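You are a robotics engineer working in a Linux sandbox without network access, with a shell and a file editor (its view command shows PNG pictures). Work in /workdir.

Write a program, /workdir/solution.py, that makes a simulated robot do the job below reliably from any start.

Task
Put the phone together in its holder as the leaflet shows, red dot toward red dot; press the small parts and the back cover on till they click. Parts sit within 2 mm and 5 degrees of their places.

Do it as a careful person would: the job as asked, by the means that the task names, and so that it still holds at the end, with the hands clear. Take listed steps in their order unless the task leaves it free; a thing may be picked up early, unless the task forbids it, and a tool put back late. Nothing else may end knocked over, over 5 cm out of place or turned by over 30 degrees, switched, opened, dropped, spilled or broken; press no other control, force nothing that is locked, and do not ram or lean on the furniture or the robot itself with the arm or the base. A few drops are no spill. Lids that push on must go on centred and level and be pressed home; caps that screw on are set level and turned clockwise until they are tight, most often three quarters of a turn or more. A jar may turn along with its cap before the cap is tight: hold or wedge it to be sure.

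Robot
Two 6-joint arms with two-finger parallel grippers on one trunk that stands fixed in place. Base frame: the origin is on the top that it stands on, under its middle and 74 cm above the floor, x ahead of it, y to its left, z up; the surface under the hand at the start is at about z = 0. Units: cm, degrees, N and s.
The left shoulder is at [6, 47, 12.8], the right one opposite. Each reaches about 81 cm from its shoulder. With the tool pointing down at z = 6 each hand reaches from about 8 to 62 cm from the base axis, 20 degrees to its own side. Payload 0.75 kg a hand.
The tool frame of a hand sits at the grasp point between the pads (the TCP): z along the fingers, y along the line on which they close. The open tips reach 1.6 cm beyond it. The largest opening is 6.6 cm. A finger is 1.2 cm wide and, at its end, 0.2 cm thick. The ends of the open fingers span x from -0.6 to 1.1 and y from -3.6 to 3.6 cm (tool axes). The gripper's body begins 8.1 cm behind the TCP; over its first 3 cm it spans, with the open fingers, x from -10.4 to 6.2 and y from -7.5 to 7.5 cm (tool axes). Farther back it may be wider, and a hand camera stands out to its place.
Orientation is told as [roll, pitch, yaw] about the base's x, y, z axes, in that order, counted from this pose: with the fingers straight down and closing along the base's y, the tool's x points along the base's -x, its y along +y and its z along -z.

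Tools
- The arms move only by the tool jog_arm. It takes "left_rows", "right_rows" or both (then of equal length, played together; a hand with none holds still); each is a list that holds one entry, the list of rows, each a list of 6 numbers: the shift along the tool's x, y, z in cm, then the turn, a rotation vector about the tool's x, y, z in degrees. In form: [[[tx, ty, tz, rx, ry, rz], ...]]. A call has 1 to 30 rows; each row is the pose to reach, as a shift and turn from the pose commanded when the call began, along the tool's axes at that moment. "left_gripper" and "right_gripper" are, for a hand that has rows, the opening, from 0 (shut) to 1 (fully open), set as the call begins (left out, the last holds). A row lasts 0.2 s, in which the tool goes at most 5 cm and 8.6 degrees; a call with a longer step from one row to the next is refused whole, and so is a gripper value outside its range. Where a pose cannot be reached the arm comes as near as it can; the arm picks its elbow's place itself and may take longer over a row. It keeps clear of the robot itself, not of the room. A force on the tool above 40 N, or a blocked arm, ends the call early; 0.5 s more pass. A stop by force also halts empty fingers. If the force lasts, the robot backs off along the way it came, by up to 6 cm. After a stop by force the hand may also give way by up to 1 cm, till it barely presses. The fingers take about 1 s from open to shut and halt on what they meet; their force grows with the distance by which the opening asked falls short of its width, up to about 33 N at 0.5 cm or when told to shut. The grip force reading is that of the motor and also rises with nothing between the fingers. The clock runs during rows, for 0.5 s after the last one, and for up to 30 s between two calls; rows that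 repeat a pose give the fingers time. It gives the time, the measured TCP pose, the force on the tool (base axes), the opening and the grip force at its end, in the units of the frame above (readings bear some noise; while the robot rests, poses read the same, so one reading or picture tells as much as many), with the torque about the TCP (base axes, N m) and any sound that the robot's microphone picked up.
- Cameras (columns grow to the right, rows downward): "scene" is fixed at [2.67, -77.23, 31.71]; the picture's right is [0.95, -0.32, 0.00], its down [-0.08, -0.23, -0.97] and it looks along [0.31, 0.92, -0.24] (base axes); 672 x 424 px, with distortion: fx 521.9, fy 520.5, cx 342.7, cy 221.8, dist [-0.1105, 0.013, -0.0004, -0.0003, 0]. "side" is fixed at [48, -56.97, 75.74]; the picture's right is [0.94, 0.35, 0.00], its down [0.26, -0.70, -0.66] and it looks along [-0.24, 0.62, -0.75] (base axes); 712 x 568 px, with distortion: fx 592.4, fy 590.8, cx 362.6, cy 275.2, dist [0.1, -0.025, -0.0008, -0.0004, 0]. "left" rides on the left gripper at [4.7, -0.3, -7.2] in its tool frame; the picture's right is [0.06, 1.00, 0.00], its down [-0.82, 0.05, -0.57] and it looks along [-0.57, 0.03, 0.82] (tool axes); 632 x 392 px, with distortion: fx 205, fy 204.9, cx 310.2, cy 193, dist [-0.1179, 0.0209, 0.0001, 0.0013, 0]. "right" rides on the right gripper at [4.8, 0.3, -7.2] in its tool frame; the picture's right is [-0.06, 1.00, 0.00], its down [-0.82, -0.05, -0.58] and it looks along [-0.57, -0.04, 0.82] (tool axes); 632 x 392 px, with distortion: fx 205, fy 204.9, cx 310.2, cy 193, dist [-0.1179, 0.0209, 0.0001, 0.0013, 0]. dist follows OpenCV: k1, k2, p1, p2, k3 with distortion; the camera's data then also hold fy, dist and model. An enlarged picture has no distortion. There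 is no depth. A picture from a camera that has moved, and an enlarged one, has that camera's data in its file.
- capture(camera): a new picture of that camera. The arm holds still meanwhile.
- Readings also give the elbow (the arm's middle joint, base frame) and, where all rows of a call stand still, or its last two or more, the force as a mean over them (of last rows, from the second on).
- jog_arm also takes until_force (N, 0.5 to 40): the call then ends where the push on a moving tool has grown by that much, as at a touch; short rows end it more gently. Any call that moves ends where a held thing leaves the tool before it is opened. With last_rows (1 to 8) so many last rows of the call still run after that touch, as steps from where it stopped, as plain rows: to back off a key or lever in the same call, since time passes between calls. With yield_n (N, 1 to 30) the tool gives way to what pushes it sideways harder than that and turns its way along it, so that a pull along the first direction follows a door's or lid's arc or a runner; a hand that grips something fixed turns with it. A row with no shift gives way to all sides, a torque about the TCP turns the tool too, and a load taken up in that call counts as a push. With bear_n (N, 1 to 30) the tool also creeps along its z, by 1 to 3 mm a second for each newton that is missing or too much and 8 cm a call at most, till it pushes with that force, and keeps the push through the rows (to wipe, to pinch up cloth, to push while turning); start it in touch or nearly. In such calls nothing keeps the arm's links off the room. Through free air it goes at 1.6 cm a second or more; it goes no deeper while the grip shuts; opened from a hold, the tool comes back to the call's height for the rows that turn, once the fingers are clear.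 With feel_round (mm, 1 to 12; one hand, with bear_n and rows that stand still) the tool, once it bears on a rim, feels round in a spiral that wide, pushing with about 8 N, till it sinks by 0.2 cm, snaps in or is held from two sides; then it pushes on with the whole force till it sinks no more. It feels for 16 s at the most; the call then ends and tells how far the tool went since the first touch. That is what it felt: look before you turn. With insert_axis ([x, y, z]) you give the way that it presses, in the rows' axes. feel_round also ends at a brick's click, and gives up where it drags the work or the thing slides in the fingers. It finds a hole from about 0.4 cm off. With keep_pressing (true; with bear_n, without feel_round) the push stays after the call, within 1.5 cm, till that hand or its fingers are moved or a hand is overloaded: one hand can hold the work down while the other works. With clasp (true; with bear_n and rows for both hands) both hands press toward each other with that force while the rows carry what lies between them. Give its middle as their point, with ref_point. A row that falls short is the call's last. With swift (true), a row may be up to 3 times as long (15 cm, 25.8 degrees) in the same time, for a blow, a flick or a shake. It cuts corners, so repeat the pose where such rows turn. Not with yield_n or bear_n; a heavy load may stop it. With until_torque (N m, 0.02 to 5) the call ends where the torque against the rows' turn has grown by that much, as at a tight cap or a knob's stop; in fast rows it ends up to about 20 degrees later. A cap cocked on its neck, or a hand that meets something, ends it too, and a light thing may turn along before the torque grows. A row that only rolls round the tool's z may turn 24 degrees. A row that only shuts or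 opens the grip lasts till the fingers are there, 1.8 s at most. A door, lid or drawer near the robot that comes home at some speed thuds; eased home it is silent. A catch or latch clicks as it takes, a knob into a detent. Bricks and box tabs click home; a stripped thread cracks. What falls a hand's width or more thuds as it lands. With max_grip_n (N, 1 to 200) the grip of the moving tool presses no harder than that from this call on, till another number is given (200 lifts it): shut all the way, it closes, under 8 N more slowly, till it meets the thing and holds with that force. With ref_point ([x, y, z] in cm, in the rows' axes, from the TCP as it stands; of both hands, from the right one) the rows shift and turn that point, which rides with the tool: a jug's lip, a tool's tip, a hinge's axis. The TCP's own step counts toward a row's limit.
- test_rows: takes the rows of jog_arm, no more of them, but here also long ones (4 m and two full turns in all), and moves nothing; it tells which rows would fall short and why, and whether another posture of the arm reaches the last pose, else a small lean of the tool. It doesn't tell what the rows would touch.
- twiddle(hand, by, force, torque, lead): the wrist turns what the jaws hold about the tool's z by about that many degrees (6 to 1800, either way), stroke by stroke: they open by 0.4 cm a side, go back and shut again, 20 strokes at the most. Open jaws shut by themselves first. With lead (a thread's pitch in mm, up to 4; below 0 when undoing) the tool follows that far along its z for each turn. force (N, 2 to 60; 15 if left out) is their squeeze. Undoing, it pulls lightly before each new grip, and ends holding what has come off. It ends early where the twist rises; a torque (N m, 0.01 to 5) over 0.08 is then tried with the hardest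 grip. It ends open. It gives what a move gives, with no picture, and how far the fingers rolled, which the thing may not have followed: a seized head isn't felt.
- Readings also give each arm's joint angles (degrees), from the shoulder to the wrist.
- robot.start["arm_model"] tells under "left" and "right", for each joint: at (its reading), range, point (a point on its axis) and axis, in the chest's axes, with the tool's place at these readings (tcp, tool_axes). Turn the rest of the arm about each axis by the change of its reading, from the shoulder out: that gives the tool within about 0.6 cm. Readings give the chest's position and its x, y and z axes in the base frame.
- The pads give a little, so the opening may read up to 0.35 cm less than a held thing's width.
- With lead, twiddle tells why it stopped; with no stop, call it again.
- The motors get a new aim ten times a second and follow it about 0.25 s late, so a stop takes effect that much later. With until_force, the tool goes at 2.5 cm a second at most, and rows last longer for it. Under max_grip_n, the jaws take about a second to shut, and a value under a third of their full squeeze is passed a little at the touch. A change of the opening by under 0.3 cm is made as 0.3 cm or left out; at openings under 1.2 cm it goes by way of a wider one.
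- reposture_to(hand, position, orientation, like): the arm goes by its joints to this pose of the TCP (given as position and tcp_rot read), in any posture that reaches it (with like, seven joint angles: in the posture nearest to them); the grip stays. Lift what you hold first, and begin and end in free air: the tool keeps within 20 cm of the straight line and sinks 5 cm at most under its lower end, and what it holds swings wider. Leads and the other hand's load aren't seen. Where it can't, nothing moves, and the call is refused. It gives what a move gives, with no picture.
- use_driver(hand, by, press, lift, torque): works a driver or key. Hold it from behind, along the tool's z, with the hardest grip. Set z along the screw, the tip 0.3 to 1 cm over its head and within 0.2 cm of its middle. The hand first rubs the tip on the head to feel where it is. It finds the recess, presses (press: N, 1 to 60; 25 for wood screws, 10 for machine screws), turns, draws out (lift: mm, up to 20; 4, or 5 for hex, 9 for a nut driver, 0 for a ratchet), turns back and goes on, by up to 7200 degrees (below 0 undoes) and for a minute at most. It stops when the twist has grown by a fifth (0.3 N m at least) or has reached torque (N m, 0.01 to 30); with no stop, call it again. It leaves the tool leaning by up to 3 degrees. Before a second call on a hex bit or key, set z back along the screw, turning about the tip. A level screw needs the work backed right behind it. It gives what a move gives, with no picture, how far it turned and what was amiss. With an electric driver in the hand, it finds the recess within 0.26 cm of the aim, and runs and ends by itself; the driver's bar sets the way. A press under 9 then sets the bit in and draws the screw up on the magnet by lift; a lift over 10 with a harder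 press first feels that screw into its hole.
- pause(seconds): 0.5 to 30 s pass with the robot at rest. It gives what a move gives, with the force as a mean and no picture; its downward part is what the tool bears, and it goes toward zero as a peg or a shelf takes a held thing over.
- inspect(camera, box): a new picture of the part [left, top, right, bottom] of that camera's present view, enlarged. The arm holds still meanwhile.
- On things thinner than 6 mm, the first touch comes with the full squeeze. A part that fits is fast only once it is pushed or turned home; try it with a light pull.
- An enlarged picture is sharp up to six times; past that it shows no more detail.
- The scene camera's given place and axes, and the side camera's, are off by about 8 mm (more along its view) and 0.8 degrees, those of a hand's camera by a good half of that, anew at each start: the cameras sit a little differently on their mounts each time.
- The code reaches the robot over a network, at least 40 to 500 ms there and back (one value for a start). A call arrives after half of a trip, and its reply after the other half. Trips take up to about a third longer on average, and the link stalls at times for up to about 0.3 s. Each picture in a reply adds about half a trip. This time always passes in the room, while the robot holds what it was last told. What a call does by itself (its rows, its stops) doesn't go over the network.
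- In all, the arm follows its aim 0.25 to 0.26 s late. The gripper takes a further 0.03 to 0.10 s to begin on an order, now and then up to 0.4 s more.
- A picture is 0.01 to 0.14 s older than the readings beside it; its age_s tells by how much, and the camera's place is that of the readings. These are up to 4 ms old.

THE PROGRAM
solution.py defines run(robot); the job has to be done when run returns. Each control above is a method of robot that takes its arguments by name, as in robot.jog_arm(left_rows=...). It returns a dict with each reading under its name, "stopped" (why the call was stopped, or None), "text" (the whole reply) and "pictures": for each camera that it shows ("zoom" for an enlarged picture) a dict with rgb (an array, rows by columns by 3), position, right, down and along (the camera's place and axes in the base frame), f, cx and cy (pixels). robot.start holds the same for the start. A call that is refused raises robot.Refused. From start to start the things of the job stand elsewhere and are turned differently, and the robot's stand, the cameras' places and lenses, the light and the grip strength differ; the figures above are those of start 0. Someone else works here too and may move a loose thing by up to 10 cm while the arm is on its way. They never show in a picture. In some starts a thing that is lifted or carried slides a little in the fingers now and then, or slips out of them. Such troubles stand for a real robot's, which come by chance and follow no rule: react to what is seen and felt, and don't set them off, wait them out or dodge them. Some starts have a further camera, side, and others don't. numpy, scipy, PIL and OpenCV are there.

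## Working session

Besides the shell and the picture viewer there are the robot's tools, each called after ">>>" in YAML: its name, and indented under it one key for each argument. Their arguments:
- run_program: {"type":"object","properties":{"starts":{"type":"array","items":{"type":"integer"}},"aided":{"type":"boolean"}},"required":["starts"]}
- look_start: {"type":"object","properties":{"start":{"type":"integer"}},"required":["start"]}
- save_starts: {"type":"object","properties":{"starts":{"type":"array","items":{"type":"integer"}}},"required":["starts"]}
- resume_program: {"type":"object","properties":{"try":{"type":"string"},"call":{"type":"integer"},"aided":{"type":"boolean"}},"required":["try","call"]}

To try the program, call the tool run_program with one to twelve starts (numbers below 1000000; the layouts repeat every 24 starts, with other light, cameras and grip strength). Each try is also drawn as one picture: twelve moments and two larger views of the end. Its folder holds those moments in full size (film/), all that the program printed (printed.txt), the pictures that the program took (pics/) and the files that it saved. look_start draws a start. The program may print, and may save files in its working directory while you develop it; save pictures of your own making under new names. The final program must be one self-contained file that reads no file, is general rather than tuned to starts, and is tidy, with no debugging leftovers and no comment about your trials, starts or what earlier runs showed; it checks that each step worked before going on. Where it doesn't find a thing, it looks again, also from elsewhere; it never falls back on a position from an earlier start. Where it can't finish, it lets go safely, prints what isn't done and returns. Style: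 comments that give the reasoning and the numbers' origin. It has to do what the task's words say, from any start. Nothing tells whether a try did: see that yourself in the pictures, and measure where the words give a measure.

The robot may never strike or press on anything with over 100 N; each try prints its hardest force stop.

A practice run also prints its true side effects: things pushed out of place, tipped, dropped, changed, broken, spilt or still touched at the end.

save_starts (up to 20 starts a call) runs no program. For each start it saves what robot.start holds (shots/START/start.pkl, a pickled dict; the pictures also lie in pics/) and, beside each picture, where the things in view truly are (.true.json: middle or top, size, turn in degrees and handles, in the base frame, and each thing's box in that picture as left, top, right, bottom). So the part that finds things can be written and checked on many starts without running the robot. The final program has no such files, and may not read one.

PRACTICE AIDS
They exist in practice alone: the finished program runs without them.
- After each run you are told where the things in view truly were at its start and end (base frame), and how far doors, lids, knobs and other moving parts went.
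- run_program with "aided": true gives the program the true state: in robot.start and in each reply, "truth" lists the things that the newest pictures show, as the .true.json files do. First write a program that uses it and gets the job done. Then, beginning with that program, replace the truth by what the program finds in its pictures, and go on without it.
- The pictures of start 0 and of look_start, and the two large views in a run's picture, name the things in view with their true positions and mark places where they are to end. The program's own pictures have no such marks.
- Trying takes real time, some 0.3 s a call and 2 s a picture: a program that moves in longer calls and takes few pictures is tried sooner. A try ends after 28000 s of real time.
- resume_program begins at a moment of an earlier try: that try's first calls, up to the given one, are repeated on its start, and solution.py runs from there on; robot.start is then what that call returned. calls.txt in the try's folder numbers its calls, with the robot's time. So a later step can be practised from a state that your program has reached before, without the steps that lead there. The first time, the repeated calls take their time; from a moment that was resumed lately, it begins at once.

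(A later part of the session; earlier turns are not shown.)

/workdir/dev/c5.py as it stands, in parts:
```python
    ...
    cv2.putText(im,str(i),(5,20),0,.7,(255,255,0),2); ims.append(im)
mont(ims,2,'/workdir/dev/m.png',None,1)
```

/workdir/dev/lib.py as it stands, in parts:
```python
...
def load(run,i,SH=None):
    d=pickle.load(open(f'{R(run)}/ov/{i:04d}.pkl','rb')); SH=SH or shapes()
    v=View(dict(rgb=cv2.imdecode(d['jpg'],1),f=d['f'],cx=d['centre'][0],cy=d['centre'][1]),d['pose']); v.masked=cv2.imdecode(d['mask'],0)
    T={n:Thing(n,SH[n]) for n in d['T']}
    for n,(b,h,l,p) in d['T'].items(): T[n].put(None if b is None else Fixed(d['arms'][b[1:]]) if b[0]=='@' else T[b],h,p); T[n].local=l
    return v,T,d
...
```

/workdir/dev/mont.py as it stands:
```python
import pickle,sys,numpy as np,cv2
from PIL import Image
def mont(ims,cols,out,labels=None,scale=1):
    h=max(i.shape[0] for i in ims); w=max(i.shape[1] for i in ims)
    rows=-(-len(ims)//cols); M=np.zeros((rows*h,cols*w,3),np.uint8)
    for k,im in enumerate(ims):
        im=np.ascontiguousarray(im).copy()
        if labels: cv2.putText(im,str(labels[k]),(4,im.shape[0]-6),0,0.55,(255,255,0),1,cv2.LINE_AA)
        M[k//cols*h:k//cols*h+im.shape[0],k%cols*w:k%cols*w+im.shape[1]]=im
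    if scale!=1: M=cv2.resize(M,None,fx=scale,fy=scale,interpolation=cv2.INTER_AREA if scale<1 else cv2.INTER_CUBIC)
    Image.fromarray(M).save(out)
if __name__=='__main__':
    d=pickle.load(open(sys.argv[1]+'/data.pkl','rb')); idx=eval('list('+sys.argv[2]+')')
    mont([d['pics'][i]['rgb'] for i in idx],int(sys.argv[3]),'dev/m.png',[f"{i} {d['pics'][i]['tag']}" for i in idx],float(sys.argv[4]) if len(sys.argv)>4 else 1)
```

```bash
cd /workdir/runs; awk -F'[][ ]' '$2>=1222 && $2<=1250' 099_start12/log.txt | cut -c1-220; echo; awk -F'[][ ]' '$2>=1170 && $2<=1195' 099_start6/log.txt | cut -c1-220; for s in 0 2 4 6 7 8 9 10 12 13; do grep -E "look left left" 099_start$s/log.txt | awk '{for(i=1;i<=NF;i++) if($i=="share") printf "%s ", $(i+1)}' | cut -c1-200; echo; done
```

```text
[1223 1239s]   settle False 14 calls [0.1 0.1] {} z 0.99 miss [ 0.13 -0.15  0.38] [-0.3 -0.4 -0.1] F [-1.1, -0.2, 11.4]
[1223 1239s]         trace i(10 -14 103) r(10 -14 38) r(10 -15 36) r(11 -15 36) r(11 -15 36) r(11 -15 36) r(12 -15 36) r(12 -15 36) r(12 -15 37) r(12 -15 37) r(12 -15 37) r(13 -15 37) r(13 -15 37) r(13 -15 37) r(13 -15 3
[1224 1242s]   grip (6.6,) {} 6.6 0.0
[1225 1243s] !! PRINT CYCLE large camera 6 ok [-0.    0.01  0.01  0.05  0.03  0.05] [-0.    0.    0.01  0.11  0.05  0.11]
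[1225 1243s] == checkpoint 1225 pick main board cpu 20
[1229 1249s]   locate left left True 292 share 0.56 shift [-0.08  0.59 -0.13] turn [ 1.18 -1.58 -0.9 ]
[1229 1249s]   measure main board in left 293 share 0.57 off [ 0.   -0.   -0.    0.    0.    0.03] local [-6.58  4.8   1.4 ]
[1232 1252s]   look left left 294 share 0.68 shift [-0.1   0.54 -0.09] turn [ 1.13 -1.6  -0.87] z 2.91 | main 0.69 [0 0 0]
[1235 1255s]   settle True 3 calls [0.1  0.15] {} z 1.96 miss [ 0.04 -0.06  0.02] [-0.  -0.1  0.1] F [2.1, -1.8, -1.8]
[1235 1255s]         trace i(9 -3 94) r(17 -4 26) r(11 -4 0) r(3 -6 2)
[1237 1256s]   look left left 295 share 0.64 shift [-0.11  0.55 -0.09] turn [ 1.12 -1.59 -0.87] z 2.01 | main 0.65 [0 0 0]
[1238 1257s]   settle True 1 calls [0.12 0.15] {} z 1.26 miss [ 0.11 -0.04  0.04] [ 0.1 -0.   0. ] F [0.4, -0.5, 1.1]
[1238 1257s]         trace i(0 -4 74) r(10 -4 4)
[1242 1260s]   settle True 4 calls [0.1  0.07] {} z 0.71 miss [-0.02  0.01 -0.05] [-0.1  0.1  0. ] F [-0.8, 0.8, 0.5]
[1242 1260s]         trace r(10 -4 59) r(15 -6 19) r(10 -3 3) r(10 -1 7) r(-1 1 -4)
[1243 1262s]   grip (0,) {} 5.85 4.8
[1245 1262s]   look left left 296 share 0.66 shift [ 0.04  0.55 -0.05] turn [ 1.13 -1.62 -0.9 ] z 0.64 | main 0.65 [-3 12  2]
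[1246 1265s]    REPLY jog_arm stopped in row 7 (left hand): the held thing left the tool; the commanded pose is now the measured one ['stopped in row 7 (left hand): the held thing left the tool; the commanded pose is now
[1246 1265s] !! PRINT DROP main board 6 pick call 1246 hand [32.29 37.64  3.14] open 4.28 the left arm was stopped: stopped in row 7 (left hand): the held thing left the tool; the 
[1249 1270s]   grip (6.6,) {} 6.55 0.1

[1171 1434s]   look left left 266 share 0.97 shift [ 0.45  0.49 -0.13] turn [ 1.42 -3.17 -1.32] z 3.61 | fram 0.98 [1 4 1]
[1174 1437s]   settle True 3 calls [0.1  0.15] {} z 2.68 miss [0.08 0.   0.01] [ 0.3  0.  -0.1] F [-0.1, 0.3, 1.4]
[1174 1437s]         trace i(6 -3 92) r(9 -4 2) r(14 -5 17) r(8 0 1)
[1176 1438s]   look left left 267 share 0.97 shift [ 0.46  0.46 -0.16] turn [ 1.36 -3.15 -1.39] z 2.57 | fram 0.98 [1 4 1]
[1183 1458s]   settle True 7 calls [0.04 0.06] {'lane': 0.1} z 2.33 miss [0.01 0.01 0.02] [-0.1  0.3  0.2] F [-0.4, 0.9, 0.8]
[1183 1458s]         trace i(-2 -2 23) p(-5 -2 21) p(-7 -1 19) p(-6 0 15) p(-7 0 14) r(2 5 12) p(3 5 11) r(0 1 1)
[1185 1460s]   look left left 268 share 0.97 shift [ 0.45  0.45 -0.15] turn [ 1.32 -3.14 -1.41] z 2.30 | fram 0.98 [1 4 1]
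[1191 1470s]   settle True 6 calls [0.1  0.06] {'lane': 0.06} z 1.43 miss [-0.04  0.01 -0.05] [-1.2  0.9  0.3] F [-0.4, -0.2, 1.6]
[1191 1470s]         trace i(-9 9 87) r(-8 12 55) r(1 5 21) p(1 6 18) r(-1 2 11) p(0 0 12) r(-3 0 -5)
[1192 1475s]   grip (0,) {} 0.19 15.4
[1192 1475s] !! PRINT DROP frame 15 pick call 1192 hand [27.19 29.83  1.63] open 0.19 the frame was not caught by the fingers
[1195 1481s]   grip (6.6,) {} 6.59 0.0
0.99 1.00 0.99 0.99 1.00 0.79 0.81 0.76 1.00 1.00 1.00 0.99 0.90 1.00 1.00 1.00 1.00 0.84 0.84 0.84 1.00 1.00 1.00 0.96 0.93 0.88 0.88 1.00 1.00 0.94 0.97 0.97 0.99 0.85 0.77 0.76 0.85 1.00 0.91 0.96 

0.99 0.99 0.99 0.99 1.00 0.71 0.66 0.72 1.00 1.00 1.00 0.99 0.84 0.97 0.98 1.00 0.88 0.70 0.69 0.72 0.94 1.00 1.00 0.56 0.81 1.00 1.00 1.00 1.00 0.95 0.97 0.97 0.97 0.57 0.59 0.60 1.00 1.00 1.00 1.00 

0.99 0.99 0.99 0.98 1.00 0.73 0.73 0.77 1.00 1.00 1.00 1.00 0.97 1.00 1.00 1.00 1.00 0.77 0.74 0.78 1.00 0.96 0.92 1.00 1.00 1.00 1.00 0.98 0.53 0.97 0.98 0.97 0.98 0.87 0.73 0.73 0.76 1.00 0.99 1.00 

0.96 0.96 0.97 0.98 0.95 0.64 0.65 0.65 1.00 1.00 1.00 0.99 1.00 1.00 1.00 1.00 1.00 0.65 0.64 0.69 1.00 1.00 1.00 1.00 0.79 0.87 0.88 0.98 1.00 0.94 0.96 0.96 0.97 0.97 0.63 0.65 0.65 1.00 0.98 0.96 

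1.00 0.99 0.99 0.99 0.99 0.66 0.61 0.60 0.92 1.00 1.00 1.00 0.80 1.00 1.00 0.98 1.00 0.64 0.63 0.67 1.00 1.00 1.00 1.00 1.00 1.00 1.00 1.00 1.00 1.00 0.99 0.99 0.99 1.00 

0.95 0.94 0.94 0.97 0.99 0.69 0.67 0.68 1.00 1.00 0.98 1.00 0.78 0.83 0.85 0.83 0.69 0.70 0.69 0.71 1.00 0.95 0.99 1.00 1.00 0.90 0.88 0.97 0.94 0.93 0.92 0.93 0.95 0.70 0.70 0.73 1.00 1.00 1.00 1.00 

1.00 0.99 0.99 0.99 1.00 0.79 0.79 0.79 1.00 1.00 1.00 1.00 0.92 1.00 1.00 1.00 1.00 0.82 0.75 0.74 1.00 0.95 0.97 1.00 0.93 1.00 1.00 0.84 1.00 0.98 0.99 0.99 0.99 1.00 0.77 0.76 0.76 1.00 1.00 1.00 

0.99 0.99 0.99 0.99 1.00 0.88 0.85 0.79 1.00 1.00 1.00 1.00 0.96 0.92 0.92 0.93 0.56 0.86 0.82 0.83 1.00 0.93 0.95 1.00 0.59 1.00 1.00 1.00 1.00 0.99 1.00 0.99 0.99 0.95 0.87 0.86 0.76 1.00 0.93 0.95 

0.99 0.99 0.99 0.99 0.68 0.68 0.67 0.92 1.00 1.00 1.00 1.00 0.84 0.85 0.95 1.00 0.69 0.69 0.66 0.92 1.00 1.00 0.96 1.00 0.90 0.91 0.90 1.00 0.69 0.68 0.64 0.93 1.00 1.00 1.00 1.00 0.91 0.91 0.90 1.00 

0.75 0.73 0.76 1.00 0.98 0.99 1.00 0.78 0.87 0.89 0.91 1.00 0.75 0.74 0.74 1.00 0.97 0.96 0.97 0.59 0.96 0.96 0.98 1.00 0.77 0.78 0.68 1.00 0.98 0.98 1.00 0.71 0.97 0.98 1.00 1.00 0.78 0.77 0.71 1.00 
```

```bash
cd /workdir/dev; python3 - <<'EOF'
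from lib import *
from mont import mont
ims=[]
for r,i in (('99_4',242),('99_8',173),('99_12',49),('99_4',146),('99_4',153),('99_4',305),('99_2',330),('99_12',269),('99_8',148)):
    v,T,d=load(r,i); im=v.rgb.astype('u1').copy(); cv2.putText(im,f"{r} {d['tag']}",(4,380),0,.6,(255,255,0),1,cv2.LINE_AA); ims.append(im)
mont(ims,3,'/workdir/dev/m.png',None,0.75)
EOF
```

```text
(no output)
```

View /workdir/dev/m.png

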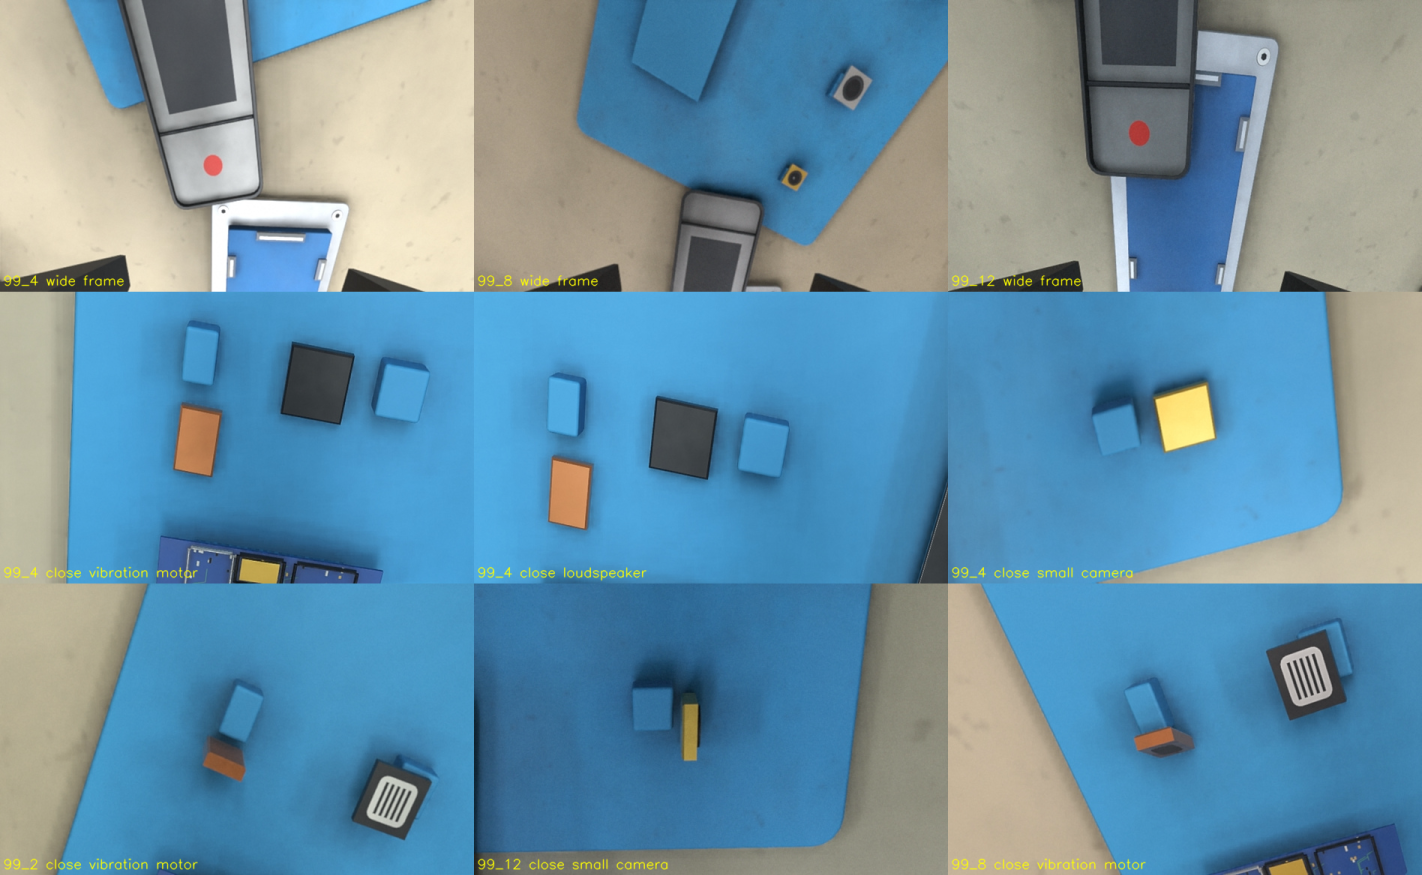

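```bash
cd /workdir/dev; ls; wc -l src/*; cat src/c_arm.py
```

```text
a10.py
a11.py
a12.py
a13.py
a14.py
a15.py
a16.py
a17.py
a18.py
a19.py
a2.py
a20.py
a3.py
a3b.py
a4.py
a5.py
a6.py
a7.py
a8.py
a9.py
an.py
an2.py
an3.py
an4.py
b1.py
b2.py
b3.py
ba.py
c1.py
c2.py
c3.py
c4.py
c5.py
cal_f.py
cal_m.py
cal_tab.py
e1.py
e10.py
e11.py
e12.py
e13.py
e14.py
e15.py
e16.py
e17.py
e18.py
e19.py
e2.py
e20.py
e3.py
e4.py
e5.py
e6.py
e7.py
e8.py
e9.py
hooks.py
k.py
kin.py
layouts.pkl
leaf.png
lg.sh
lib.py
lib0.py
m.png
m0.py
m0.txt
m1.png
m1.py
mk.sh
mk2.sh
mk3.py
mont.py
mont_left0.png
mont_left1.png
mont_right0.png
mont_right1.png
mont_scene0.png
mont_scene1.png
mont_side0.png
mont_side1.png
mounts.pkl
ov.py
params.json
plot.py
poses.pkl
r1.py
r2.py
r3.py
r4.py
r5.py
r6.py
r7.py
rect.py
src
src_v3
src_v5
src_v6
src_v7
src_v8
sum.py
t1.py
t2.py
t3.py
t4.py
t5.py
t6.py
t7.py
t8.py
v1.py
v2.py
v3.py
z.py
   56 src/a_geom.py
  243 src/b_edges.py
  383 src/c_arm.py
  112 src/d_models.py
   58 src/e_find.py
  485 src/f_job.py
 1337 total


# ---------------------------------------------------------------- the arms

# The hand frame sits midway between the fingertips' ends, z up and y along the closing line. The
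# tips reach 1.6 cm beyond the TCP and span the tool's x from -0.6 to 1.1 cm.
TIPS = DOWN @ pose(x=-0.25, z=-1.6)
FULL_OPENING = 6.6
SQUEEZE = 15  # N: ample for parts of a few grams
# From shoulder to wrist the straight arm measures 60.6 cm. Fine work keeps the elbow bent by 35
# degrees, plain moves by 25.
EASY_STRETCH, FULL_STRETCH = 57.8, 59.2
STIFFNESS = np.array([4.4, 4.4, 4.4, 1.5, 1.5, 1.5])  # N m a degree, measured by pressing on the table


def finger(side, opening, length):
    """The silhouette of a fingertip as the hand camera sees it, in the hand frame.

    It runs down the outer edge on the camera's side, round the 1.0 x 0.16 cm end and up the far
    inner edge. The slopes were measured in pictures at several openings.
    """
    corners = np.array([[-0.5 - 0.201 * length, 0.157 + 0.456 * length, length],
                        [-0.5, 0.157, 0], [-0.5, 0, 0], [0.5, 0, 0],
                        [0.5 + 0.346 * length, 0.096 * length, length]])
    return (corners + [0, opening / 2 - 0.009, 0]) * [1, side, 1]


def fingers(opening):
    edges = []
    for side in (1, -1):
        corners = finger(side, opening, 2.0)[::side]
        edges += [Edge(a, b, DARK, 0.08) for a, b in zip(corners, corners[1:])]
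    return Shape(edges)


def lowest(hand):
    """The height of the fingertips' lowest corner."""
    return apply(hand, [[0.5, 0, 0], [-0.5, 0, 0]])[:, 2].min()


class Chain:
    """An arm's six joints, from the model that the robot gives."""

    JOINTS = [0, 1, 3, 4, 5, 6]  # the third of the seven is fixed

    def __init__(self, model, chest):
        self.at = np.array(model["at"])[self.JOINTS]
        self.points = apply(chest, model["point"])[self.JOINTS]
        axes = np.array(model["axis"])[self.JOINTS] @ chest[:3, :3].T
        self.axes = axes / np.linalg.norm(axes, axis=1, keepdims=True)
        self.hand = chest @ frame_of(model["tcp"], model["tool_axes"]) @ TIPS
        self.shoulder, self.wrist = self.points[1], apply(inv(self.hand), self.points[4])

    def forward(self, joints):
        """The hand's pose, and how it shifts (cm) and turns (degrees) per degree of each joint."""
        T, axes, points = np.eye(4), [], []
        for axis, point, angle in zip(self.axes, self.points, joints - self.at):
            axes.append(T[:3, :3] @ axis)
            points.append(apply(T, point))
            T = T @ pose(*point) @ twist([0, 0, 0, *axis * angle]) @ pose(*-point)
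        T = T @ self.hand
        return T, np.c_[np.radians(np.cross(axes, T[:3, 3] - points)), axes].T

    def solve(self, goal, joints):
        for _ in range(30):
            T, slopes = self.forward(joints)
            miss = np.r_[goal[:3, 3] - T[:3, 3], untwist(goal @ inv(T))[3:]]
            step = np.linalg.lstsq(slopes, miss, rcond=1e-4)[0]
            joints = joints + step * min(1, 20 / (np.abs(step).max() + 1e-9))
            if np.abs(miss).max() < 1e-4:
                break
        return joints


class Trouble(Exception):
    """A step did not work out."""


class Link:
    """The robot's controls; it keeps the newest readings and whether a catch was heard to take."""

    def __init__(self, robot):
        self.robot, self.reading, self.clicked, self.calm = robot, robot.start, False, True

    def call(self, control, **arguments):
        try:
            reply = getattr(self.robot, control)(**arguments)
        except self.robot.Refused as refusal:
            raise Trouble(f"{control} was refused: {refusal}") from None
        if "left_position" in reply:
            self.reading, self.calm = reply, control == "pause"
        # A catch snaps as it takes and pops as it comes undone.
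        for sound in re.findall("snap|click|pop", str(reply.get("heard"))):
            self.clicked = sound != "pop"
        return reply

    def rest(self):
        """Waits for the wrist to stop swinging; a picture brings no readings of its own."""
        if not self.calm:
            self.call("pause", seconds=0.5)


class Arm:
    """An arm with its hand camera. Goals are true poses of the hand frame in the world.

    The readings come from the motors and are off by millimetres and degrees. Each look at known
    things measures that error (shift and turn), which then holds near that pose.
    """

    def __init__(self, link, side):
        start = link.robot.start
        self.link, self.side, self.sign = link, side, 1 if side == "left" else -1
        model = start["arm_model"][side]
        self.chain = Chain(model, pose(*np.subtract(self.reading("position"), model["tcp"])))
        self.lens = start["pictures"][side]
        camera = frame_of(self.lens["position"], [self.lens[k] for k in ("right", "down", "along")])
        self.mount = inv(self.read) @ camera
        self.shift, self.turn, self.errors = np.zeros(3), np.eye(4), {}
        self.command, self.toggle, self.landed, self.bias = self.read, 0, False, np.zeros((2, 3))

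    # ---- readings

    def reading(self, name):
        return self.link.reading[f"{self.side}_{name}"]

    @property
    def read(self):
        T = pose(*self.reading("position"))
        T[:3, :3] = Rotation.from_euler("xyz", self.reading("tcp_rot"), degrees=True).as_matrix()
        return T @ DOWN @ TIPS

    @property
    def pose(self):
        return self.to_true(self.read)

    @property
    def joints(self):
        """The joint angles, refined by the pose, which is given with more digits."""
        joints, read = np.array(self.reading("joint angles"))[Chain.JOINTS], self.read
        T, slopes = self.chain.forward(joints)
        miss = np.r_[read[:3, 3] - T[:3, 3], untwist(read @ inv(T))[3:]]
        # The readings scatter by 0.03 degrees for a joint, 0.01 cm and 0.05 degrees for the pose.
        noise = np.diag(np.square([0.01] * 3 + [0.05] * 3)) / 0.03 ** 2
        return joints + slopes.T @ np.linalg.solve(slopes @ slopes.T + noise, miss)

    def to_true(self, read):
        return pose(*read[:3, 3] + self.shift) @ self.turn @ pose(*-read[:3, 3]) @ read

    def to_read(self, true):
        return pose(*true[:3, 3] - self.shift) @ inv(self.turn) @ pose(*-true[:3, 3]) @ true

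    def correct(self, views, site):
        """Takes in that a site appears away from its home in these views: it is the hand that is off."""
        back, site.local = site.home @ inv(site.local), site.home
        read, true = self.read, back @ self.pose
        self.shift = true[:3, 3] - read[:3, 3]
        self.turn = frame_of([0, 0, 0], read[:3, :3] @ true[:3, :3].T)
        self.errors.setdefault(site.name, []).append((true, self.shift, self.turn))
        for view in views:
            view.pose = back @ view.pose

    def recall(self, site, goal):
        """Takes up the error that was measured nearest to goal; a degree of lean counts as 2 mm."""
        def distance(sample):
            return np.linalg.norm(sample[0][:3, 3] - goal[:3, 3]) + 11 * np.linalg.norm(sample[0][:3, 2] - goal[:3, 2])

        if site.name in self.errors:
            _, self.shift, self.turn = min(self.errors[site.name][::-1], key=distance)

    # ---- pictures

    def picture(self, points=None):
        """A picture enlarged to hold these points of the world, or the whole one."""
        self.link.rest()
        height, width = self.lens["rgb"].shape[:2]
        box = [0, 0, width, height]
        if points is not None:
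            local = apply(inv(self.pose @ self.mount), points)
            flat = local[:, :2] / np.maximum(local[:, 2:], 0.5 * np.hypot(*local[:, :2].T)[:, None])
            k1, k2 = self.lens["dist"][:2]
            r2 = (flat ** 2).sum(1, keepdims=True)
            pixels = flat * (1 + k1 * r2 + k2 * r2 ** 2) * self.lens["f"]
            pixels += [self.lens["cx"], self.lens["cy"]]
            # Below the fingertips, at two thirds of the height, the camera sees only the room.
            pixels = np.clip(pixels, 0, [width, 0.66 * height])
            low, high = pixels.min(0), pixels.max(0)
            half = np.clip(max((high - low) / [width, height]), 1 / 6, 1) * np.array([width, height]) / 2
            middle = np.clip((low + high) / 2, half, [width, height] - half)
            box = [int(round(v)) for v in (*middle - half, *middle + half)]
        reply = self.link.call("inspect", camera=self.side, box=box)
        view = View(reply["pictures"]["zoom"], self.pose @ self.mount)
        for side in (1, -1):
            # From 1.2 cm above its tip, a finger and the gripper fill the picture out to its side.
            corners = np.vstack([finger(side, self.reading("opening"), 1.2)[:-1],
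                                 finger(side, self.reading("opening"), 8.0)[-1]])
            corners = np.vstack([corners, corners[[-1, 0]] + [0, 40 * side, 0]])
            outline = view.project(apply(self.pose, corners)).round().astype(np.int32)
            cv2.fillPoly(view.masked, [outline], 1)
        view.masked = cv2.dilate(view.masked, np.ones((7, 7), np.uint8))
        return view

    def calibrate(self):
        """Finds the camera's true place on the hand from the fingertips in its pictures."""
        self.grip(FULL_OPENING)
        tips = np.vstack([finger(side, FULL_OPENING, 1.0) for side in (1, -1)])
        seen = Thing("fingers", fingers(self.reading("opening")), None, np.eye(4))
        for close, reaches in ((False, (1.5, 1, 0.6, 0.3, 0.15)), (True, (0.2, 0.1, 0.05, 0.03, 0.03))):
            view = self.picture(apply(self.pose @ seen.local, tips) if close else None)
            view.masked[:], view.pose = 0, self.mount
            # The mount is off by up to 1 cm along the camera's view, 0.5 cm across and 0.5 degrees.
            share = fit([view], [seen], {seen: ([1, 1, 2, 0.5, 0.5, 0.5], self.mount)}, reaches)
        self.mount = inv(seen.local) @ self.mount
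        return share > 0.8

    # ---- moves

    def send(self, control, command, **arguments):
        stopped = self.link.call(control, **arguments)["stopped"]
        self.command = self.read if stopped else command
        if stopped:
            raise Trouble(f"the {self.side} arm was stopped: {stopped}")

    def play(self, commands, opening=None, **options):
        """Sends poses of the hand, as the readings count them, as rows."""
        back = inv(self.command @ inv(TIPS))
        options[f"{self.side}_rows"] = [[untwist(back @ T @ inv(TIPS)).tolist() for T in commands]]
        if opening is not None:
            options[f"{self.side}_gripper"] = float(np.clip(opening / FULL_OPENING, 0, 1))
        self.send("jog_arm", commands[-1], **options)

    def grip(self, opening):
        self.play([self.command] * 3, opening, max_grip_n=SQUEEZE)

    def aim(self, command):
        """Sends a pose outright. Unlike rows, which count from the last command, it cannot drift."""
        tcp = command @ inv(TIPS) @ DOWN
        self.send("reposture_to", command, hand=self.side, position=tcp[:3, 3].tolist(),
                  orientation=Rotation.from_matrix(tcp[:3, :3]).as_euler("xyz", True).tolist(),
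                  like=self.reading("joint angles"))

    def wound(self, T):
        """The wrist's turn for a pose: its yaw, counted from the direction of the arm."""
        outward = T[:2, 3] - self.chain.shoulder[:2]
        return wrap(yaw_of(T) - np.degrees(np.arctan2(outward[1], outward[0])))

    def stretch(self, goal):
        return np.linalg.norm(apply(self.to_read(goal), self.chain.wrist) - self.chain.shoulder)

    def lean_for(self, goal, axis, stretch):
        """The least turn about an axis of the hand frame that brings goal within reach."""
        for angle in np.arange(0, 45, 0.5):
            for lean in (twist([0, 0, 0, *np.multiply(axis, sign * angle)]) for sign in (1, -1)):
                if self.stretch(goal @ lean) < stretch:
                    return lean
        raise Trouble(f"the {self.side} arm cannot reach {goal[:3, 3].round()}")

    def glide(self, command, step, opening=None):
        """Takes the command along a straight line, step cm and 7 degrees a row at most."""
        start = self.command
        # The wrist cannot turn through 180 degrees, so the hand takes the way that avoids it.
        winding = self.wound(command) - self.wound(start)
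        turn = winding + wrap(yaw_of(command) - yaw_of(start) - winding)
        run = command[:3, 3] - start[:3, 3]
        lean = untwist(inv(pose(yaw=turn) @ start) @ command)[3:]
        count = int(np.ceil(max(np.linalg.norm(run) / step, (abs(turn) + np.linalg.norm(lean)) / 7, 1)))
        rows = [pose(*start[:3, 3] + s * run, s * turn) @ pose(*-start[:3, 3]) @ start
                @ twist([0, 0, 0, *s * lean]) for s in np.arange(1, count + 1) / count]
        # A row's turn is a rotation vector from the call's start, so a call turns under 180 degrees.
        for first in range(0, count, 24):
            self.play(rows[first:first + 24] + rows[-1:] * 2 * (first + 24 >= count), opening)

    def lead(self, joints, change):
        """The command under which the joints, from where they are, go on by change (degrees).

        The command has to carry the arm's weight and then to overcome most of the friction; inside
        the friction a joint still creeps by about 4 % of its lead each second. The values were
        measured in free air. The shoulder's grow with the reach, which is its lift per degree.
        """
        lift = self.chain.forward(joints + change)[1][2, 1]
        sag = np.array([0, 1.3 * lift, -0.47, 0, -0.05, 0])
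        rub = np.array([0.26, 0.2 - 0.4 * lift, 0.25, 0.05, 0.05, 0.15])
        return joints + change + sag + rub * np.tanh(change / 0.06)

    def travel(self, goal, step=3.0, opening=None):
        """A plain move, good to a few millimetres; the hand leans where it must to get there."""
        sideways = np.cross([0, 0, 1], goal[:3, 3] - self.chain.shoulder) @ goal[:3, :3]
        goal = goal @ self.lean_for(goal, sideways / np.linalg.norm(sideways), FULL_STRETCH)
        joints = self.joints
        guess = joints + np.eye(6)[5] * (self.wound(self.to_read(goal)) - self.wound(self.read))
        change = self.chain.solve(self.to_read(goal), guess) - joints
        self.glide(self.chain.forward(self.lead(joints, change))[0], step, opening)

    def miss(self, goal):
        """The shift and turn that the fingertips lack to goal, in the base's axes."""
        target, read = self.to_read(goal), self.read
        return np.r_[target[:3, 3] - read[:3, 3], untwist(target @ inv(read))[3:]]

    def step(self, goal, gently):
        """A short move toward goal; gently, the big joints only creep and so stop at a touch.

        Every new command lands the loose wrist anew, with a scatter of about 0.6 mm at the tips,
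        but one within 1.3 mm of the last is ignored. The shoulder has friction to spare, so its
        command takes turns being 1.1 mm high and low, which it does not follow.
        """
        joints = self.joints
        change = self.chain.solve(self.to_read(goal), joints) - joints
        slopes = self.chain.forward(joints)[1][[0, 1, 5, 2]]
        if gently:
            # The wrist makes up for the miss in x, y and yaw, and the shoulder for the height.
            miss = self.miss(goal)[[0, 1, 5, 2]]
            shoulder = np.linalg.solve(slopes[:, [1, 3, 4, 5]], miss)[0]
            change[:3] = np.clip([change[0], shoulder, change[2] / 10], -0.03, [0.03, 0.07, 0.03])
            change[1] = max(change[1], 0.6 * shoulder)
            change[3:] = np.linalg.solve(slopes[:3, 3:], miss[:3])
            if self.landed:
                self.bias[self.toggle] += 0.35 * change[3:]
        else:
            self.bias = np.zeros((2, 3))
        self.toggle, self.landed = 1 - self.toggle, gently
        aim = self.lead(joints, change)
        aim[1] += 0.22 * (self.toggle - 0.5) / slopes[3, 1]
        aim[3:] += self.bias[self.toggle]
        self.aim(self.chain.forward(aim)[0])

    def settle(self, goal, across, up, turn=1.0, lane=None):
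        """Brings the fingertips to goal within across (level) and up (cm) and turn (yaw, degrees).

        It steps till the wrist happens to land well. With a lane (cm) it goes gently: within that
        of the line to goal it keeps the command and lets the shoulder creep on. Returns whether it
        got there; it gives up where something under the hand stops it.
        """
        left, best, idle, self.landed = np.inf, np.inf, 0, False
        for _ in range(120):
            miss = self.miss(goal)
            level, fall = np.hypot(*miss[:2]), abs(miss[2])
            if abs(miss[5]) < turn and level < across and fall < up:
                return True
            idle = (idle + 1) * (miss[2] < -up and fall > best - 0.02)
            best = min(best, fall) if idle else fall
            if idle > 12:
                break
            if lane and abs(miss[5]) < turn and level < lane and up < fall < left - 0.012:
                self.link.call("pause", seconds=float(np.clip(40 * fall, 1.5, 3)))
                left, self.landed = fall, False
            else:
                self.step(goal, bool(lane))
                left = np.inf
        return False

    def bearing(self, joints, force):
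        """The command under which the hand, with its joints here, bears straight down with force (N).

        A command that simply lay lower would push sideways half as hard, since the wrist is softer
        than the shoulder. So each joint gets the lead that its own share of the load calls for.
        """
        share = -np.degrees(self.chain.forward(joints)[1][2]) / 100 / STIFFNESS
        return self.chain.forward(self.lead(joints, force * share))[0]

    def bear(self, joints, *forces):
        self.play([self.bearing(joints, force) for force in forces])

    def push(self):
        """Bears down harder and harder till something clicks, then lets off."""
        joints = self.joints
        for force in range(4, 36, 3):  # push fits take up to 30 N, and the robot stops at 40
            self.bear(joints, force, force)
            if self.link.clicked:
                break
        self.bear(joints, 0.6 * force, 0.3 * force, 0)

    def drag(self, shift, force):
        """Bears down with force (N) and draws what is under the fingertips along by shift (cm, level)."""
        joints, way, pull = self.joints, shift / np.linalg.norm(shift), np.zeros(2)
        self.bear(joints, force, force, force)
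        start = self.read[:2, 3]
        for _ in range(12):
            left = start + shift - self.read[:2, 3]
            if left @ way < 0.02 or self.link.clicked:
                break
            pull += 0.6 * left + 0.08 * way
            self.play([pose(*pull) @ self.bearing(joints, force)] * 2)
        # The sideways pull goes first, or it would draw the thing on as the weight comes off.
        self.bear(self.joints, force, force, force / 2, 0)
```

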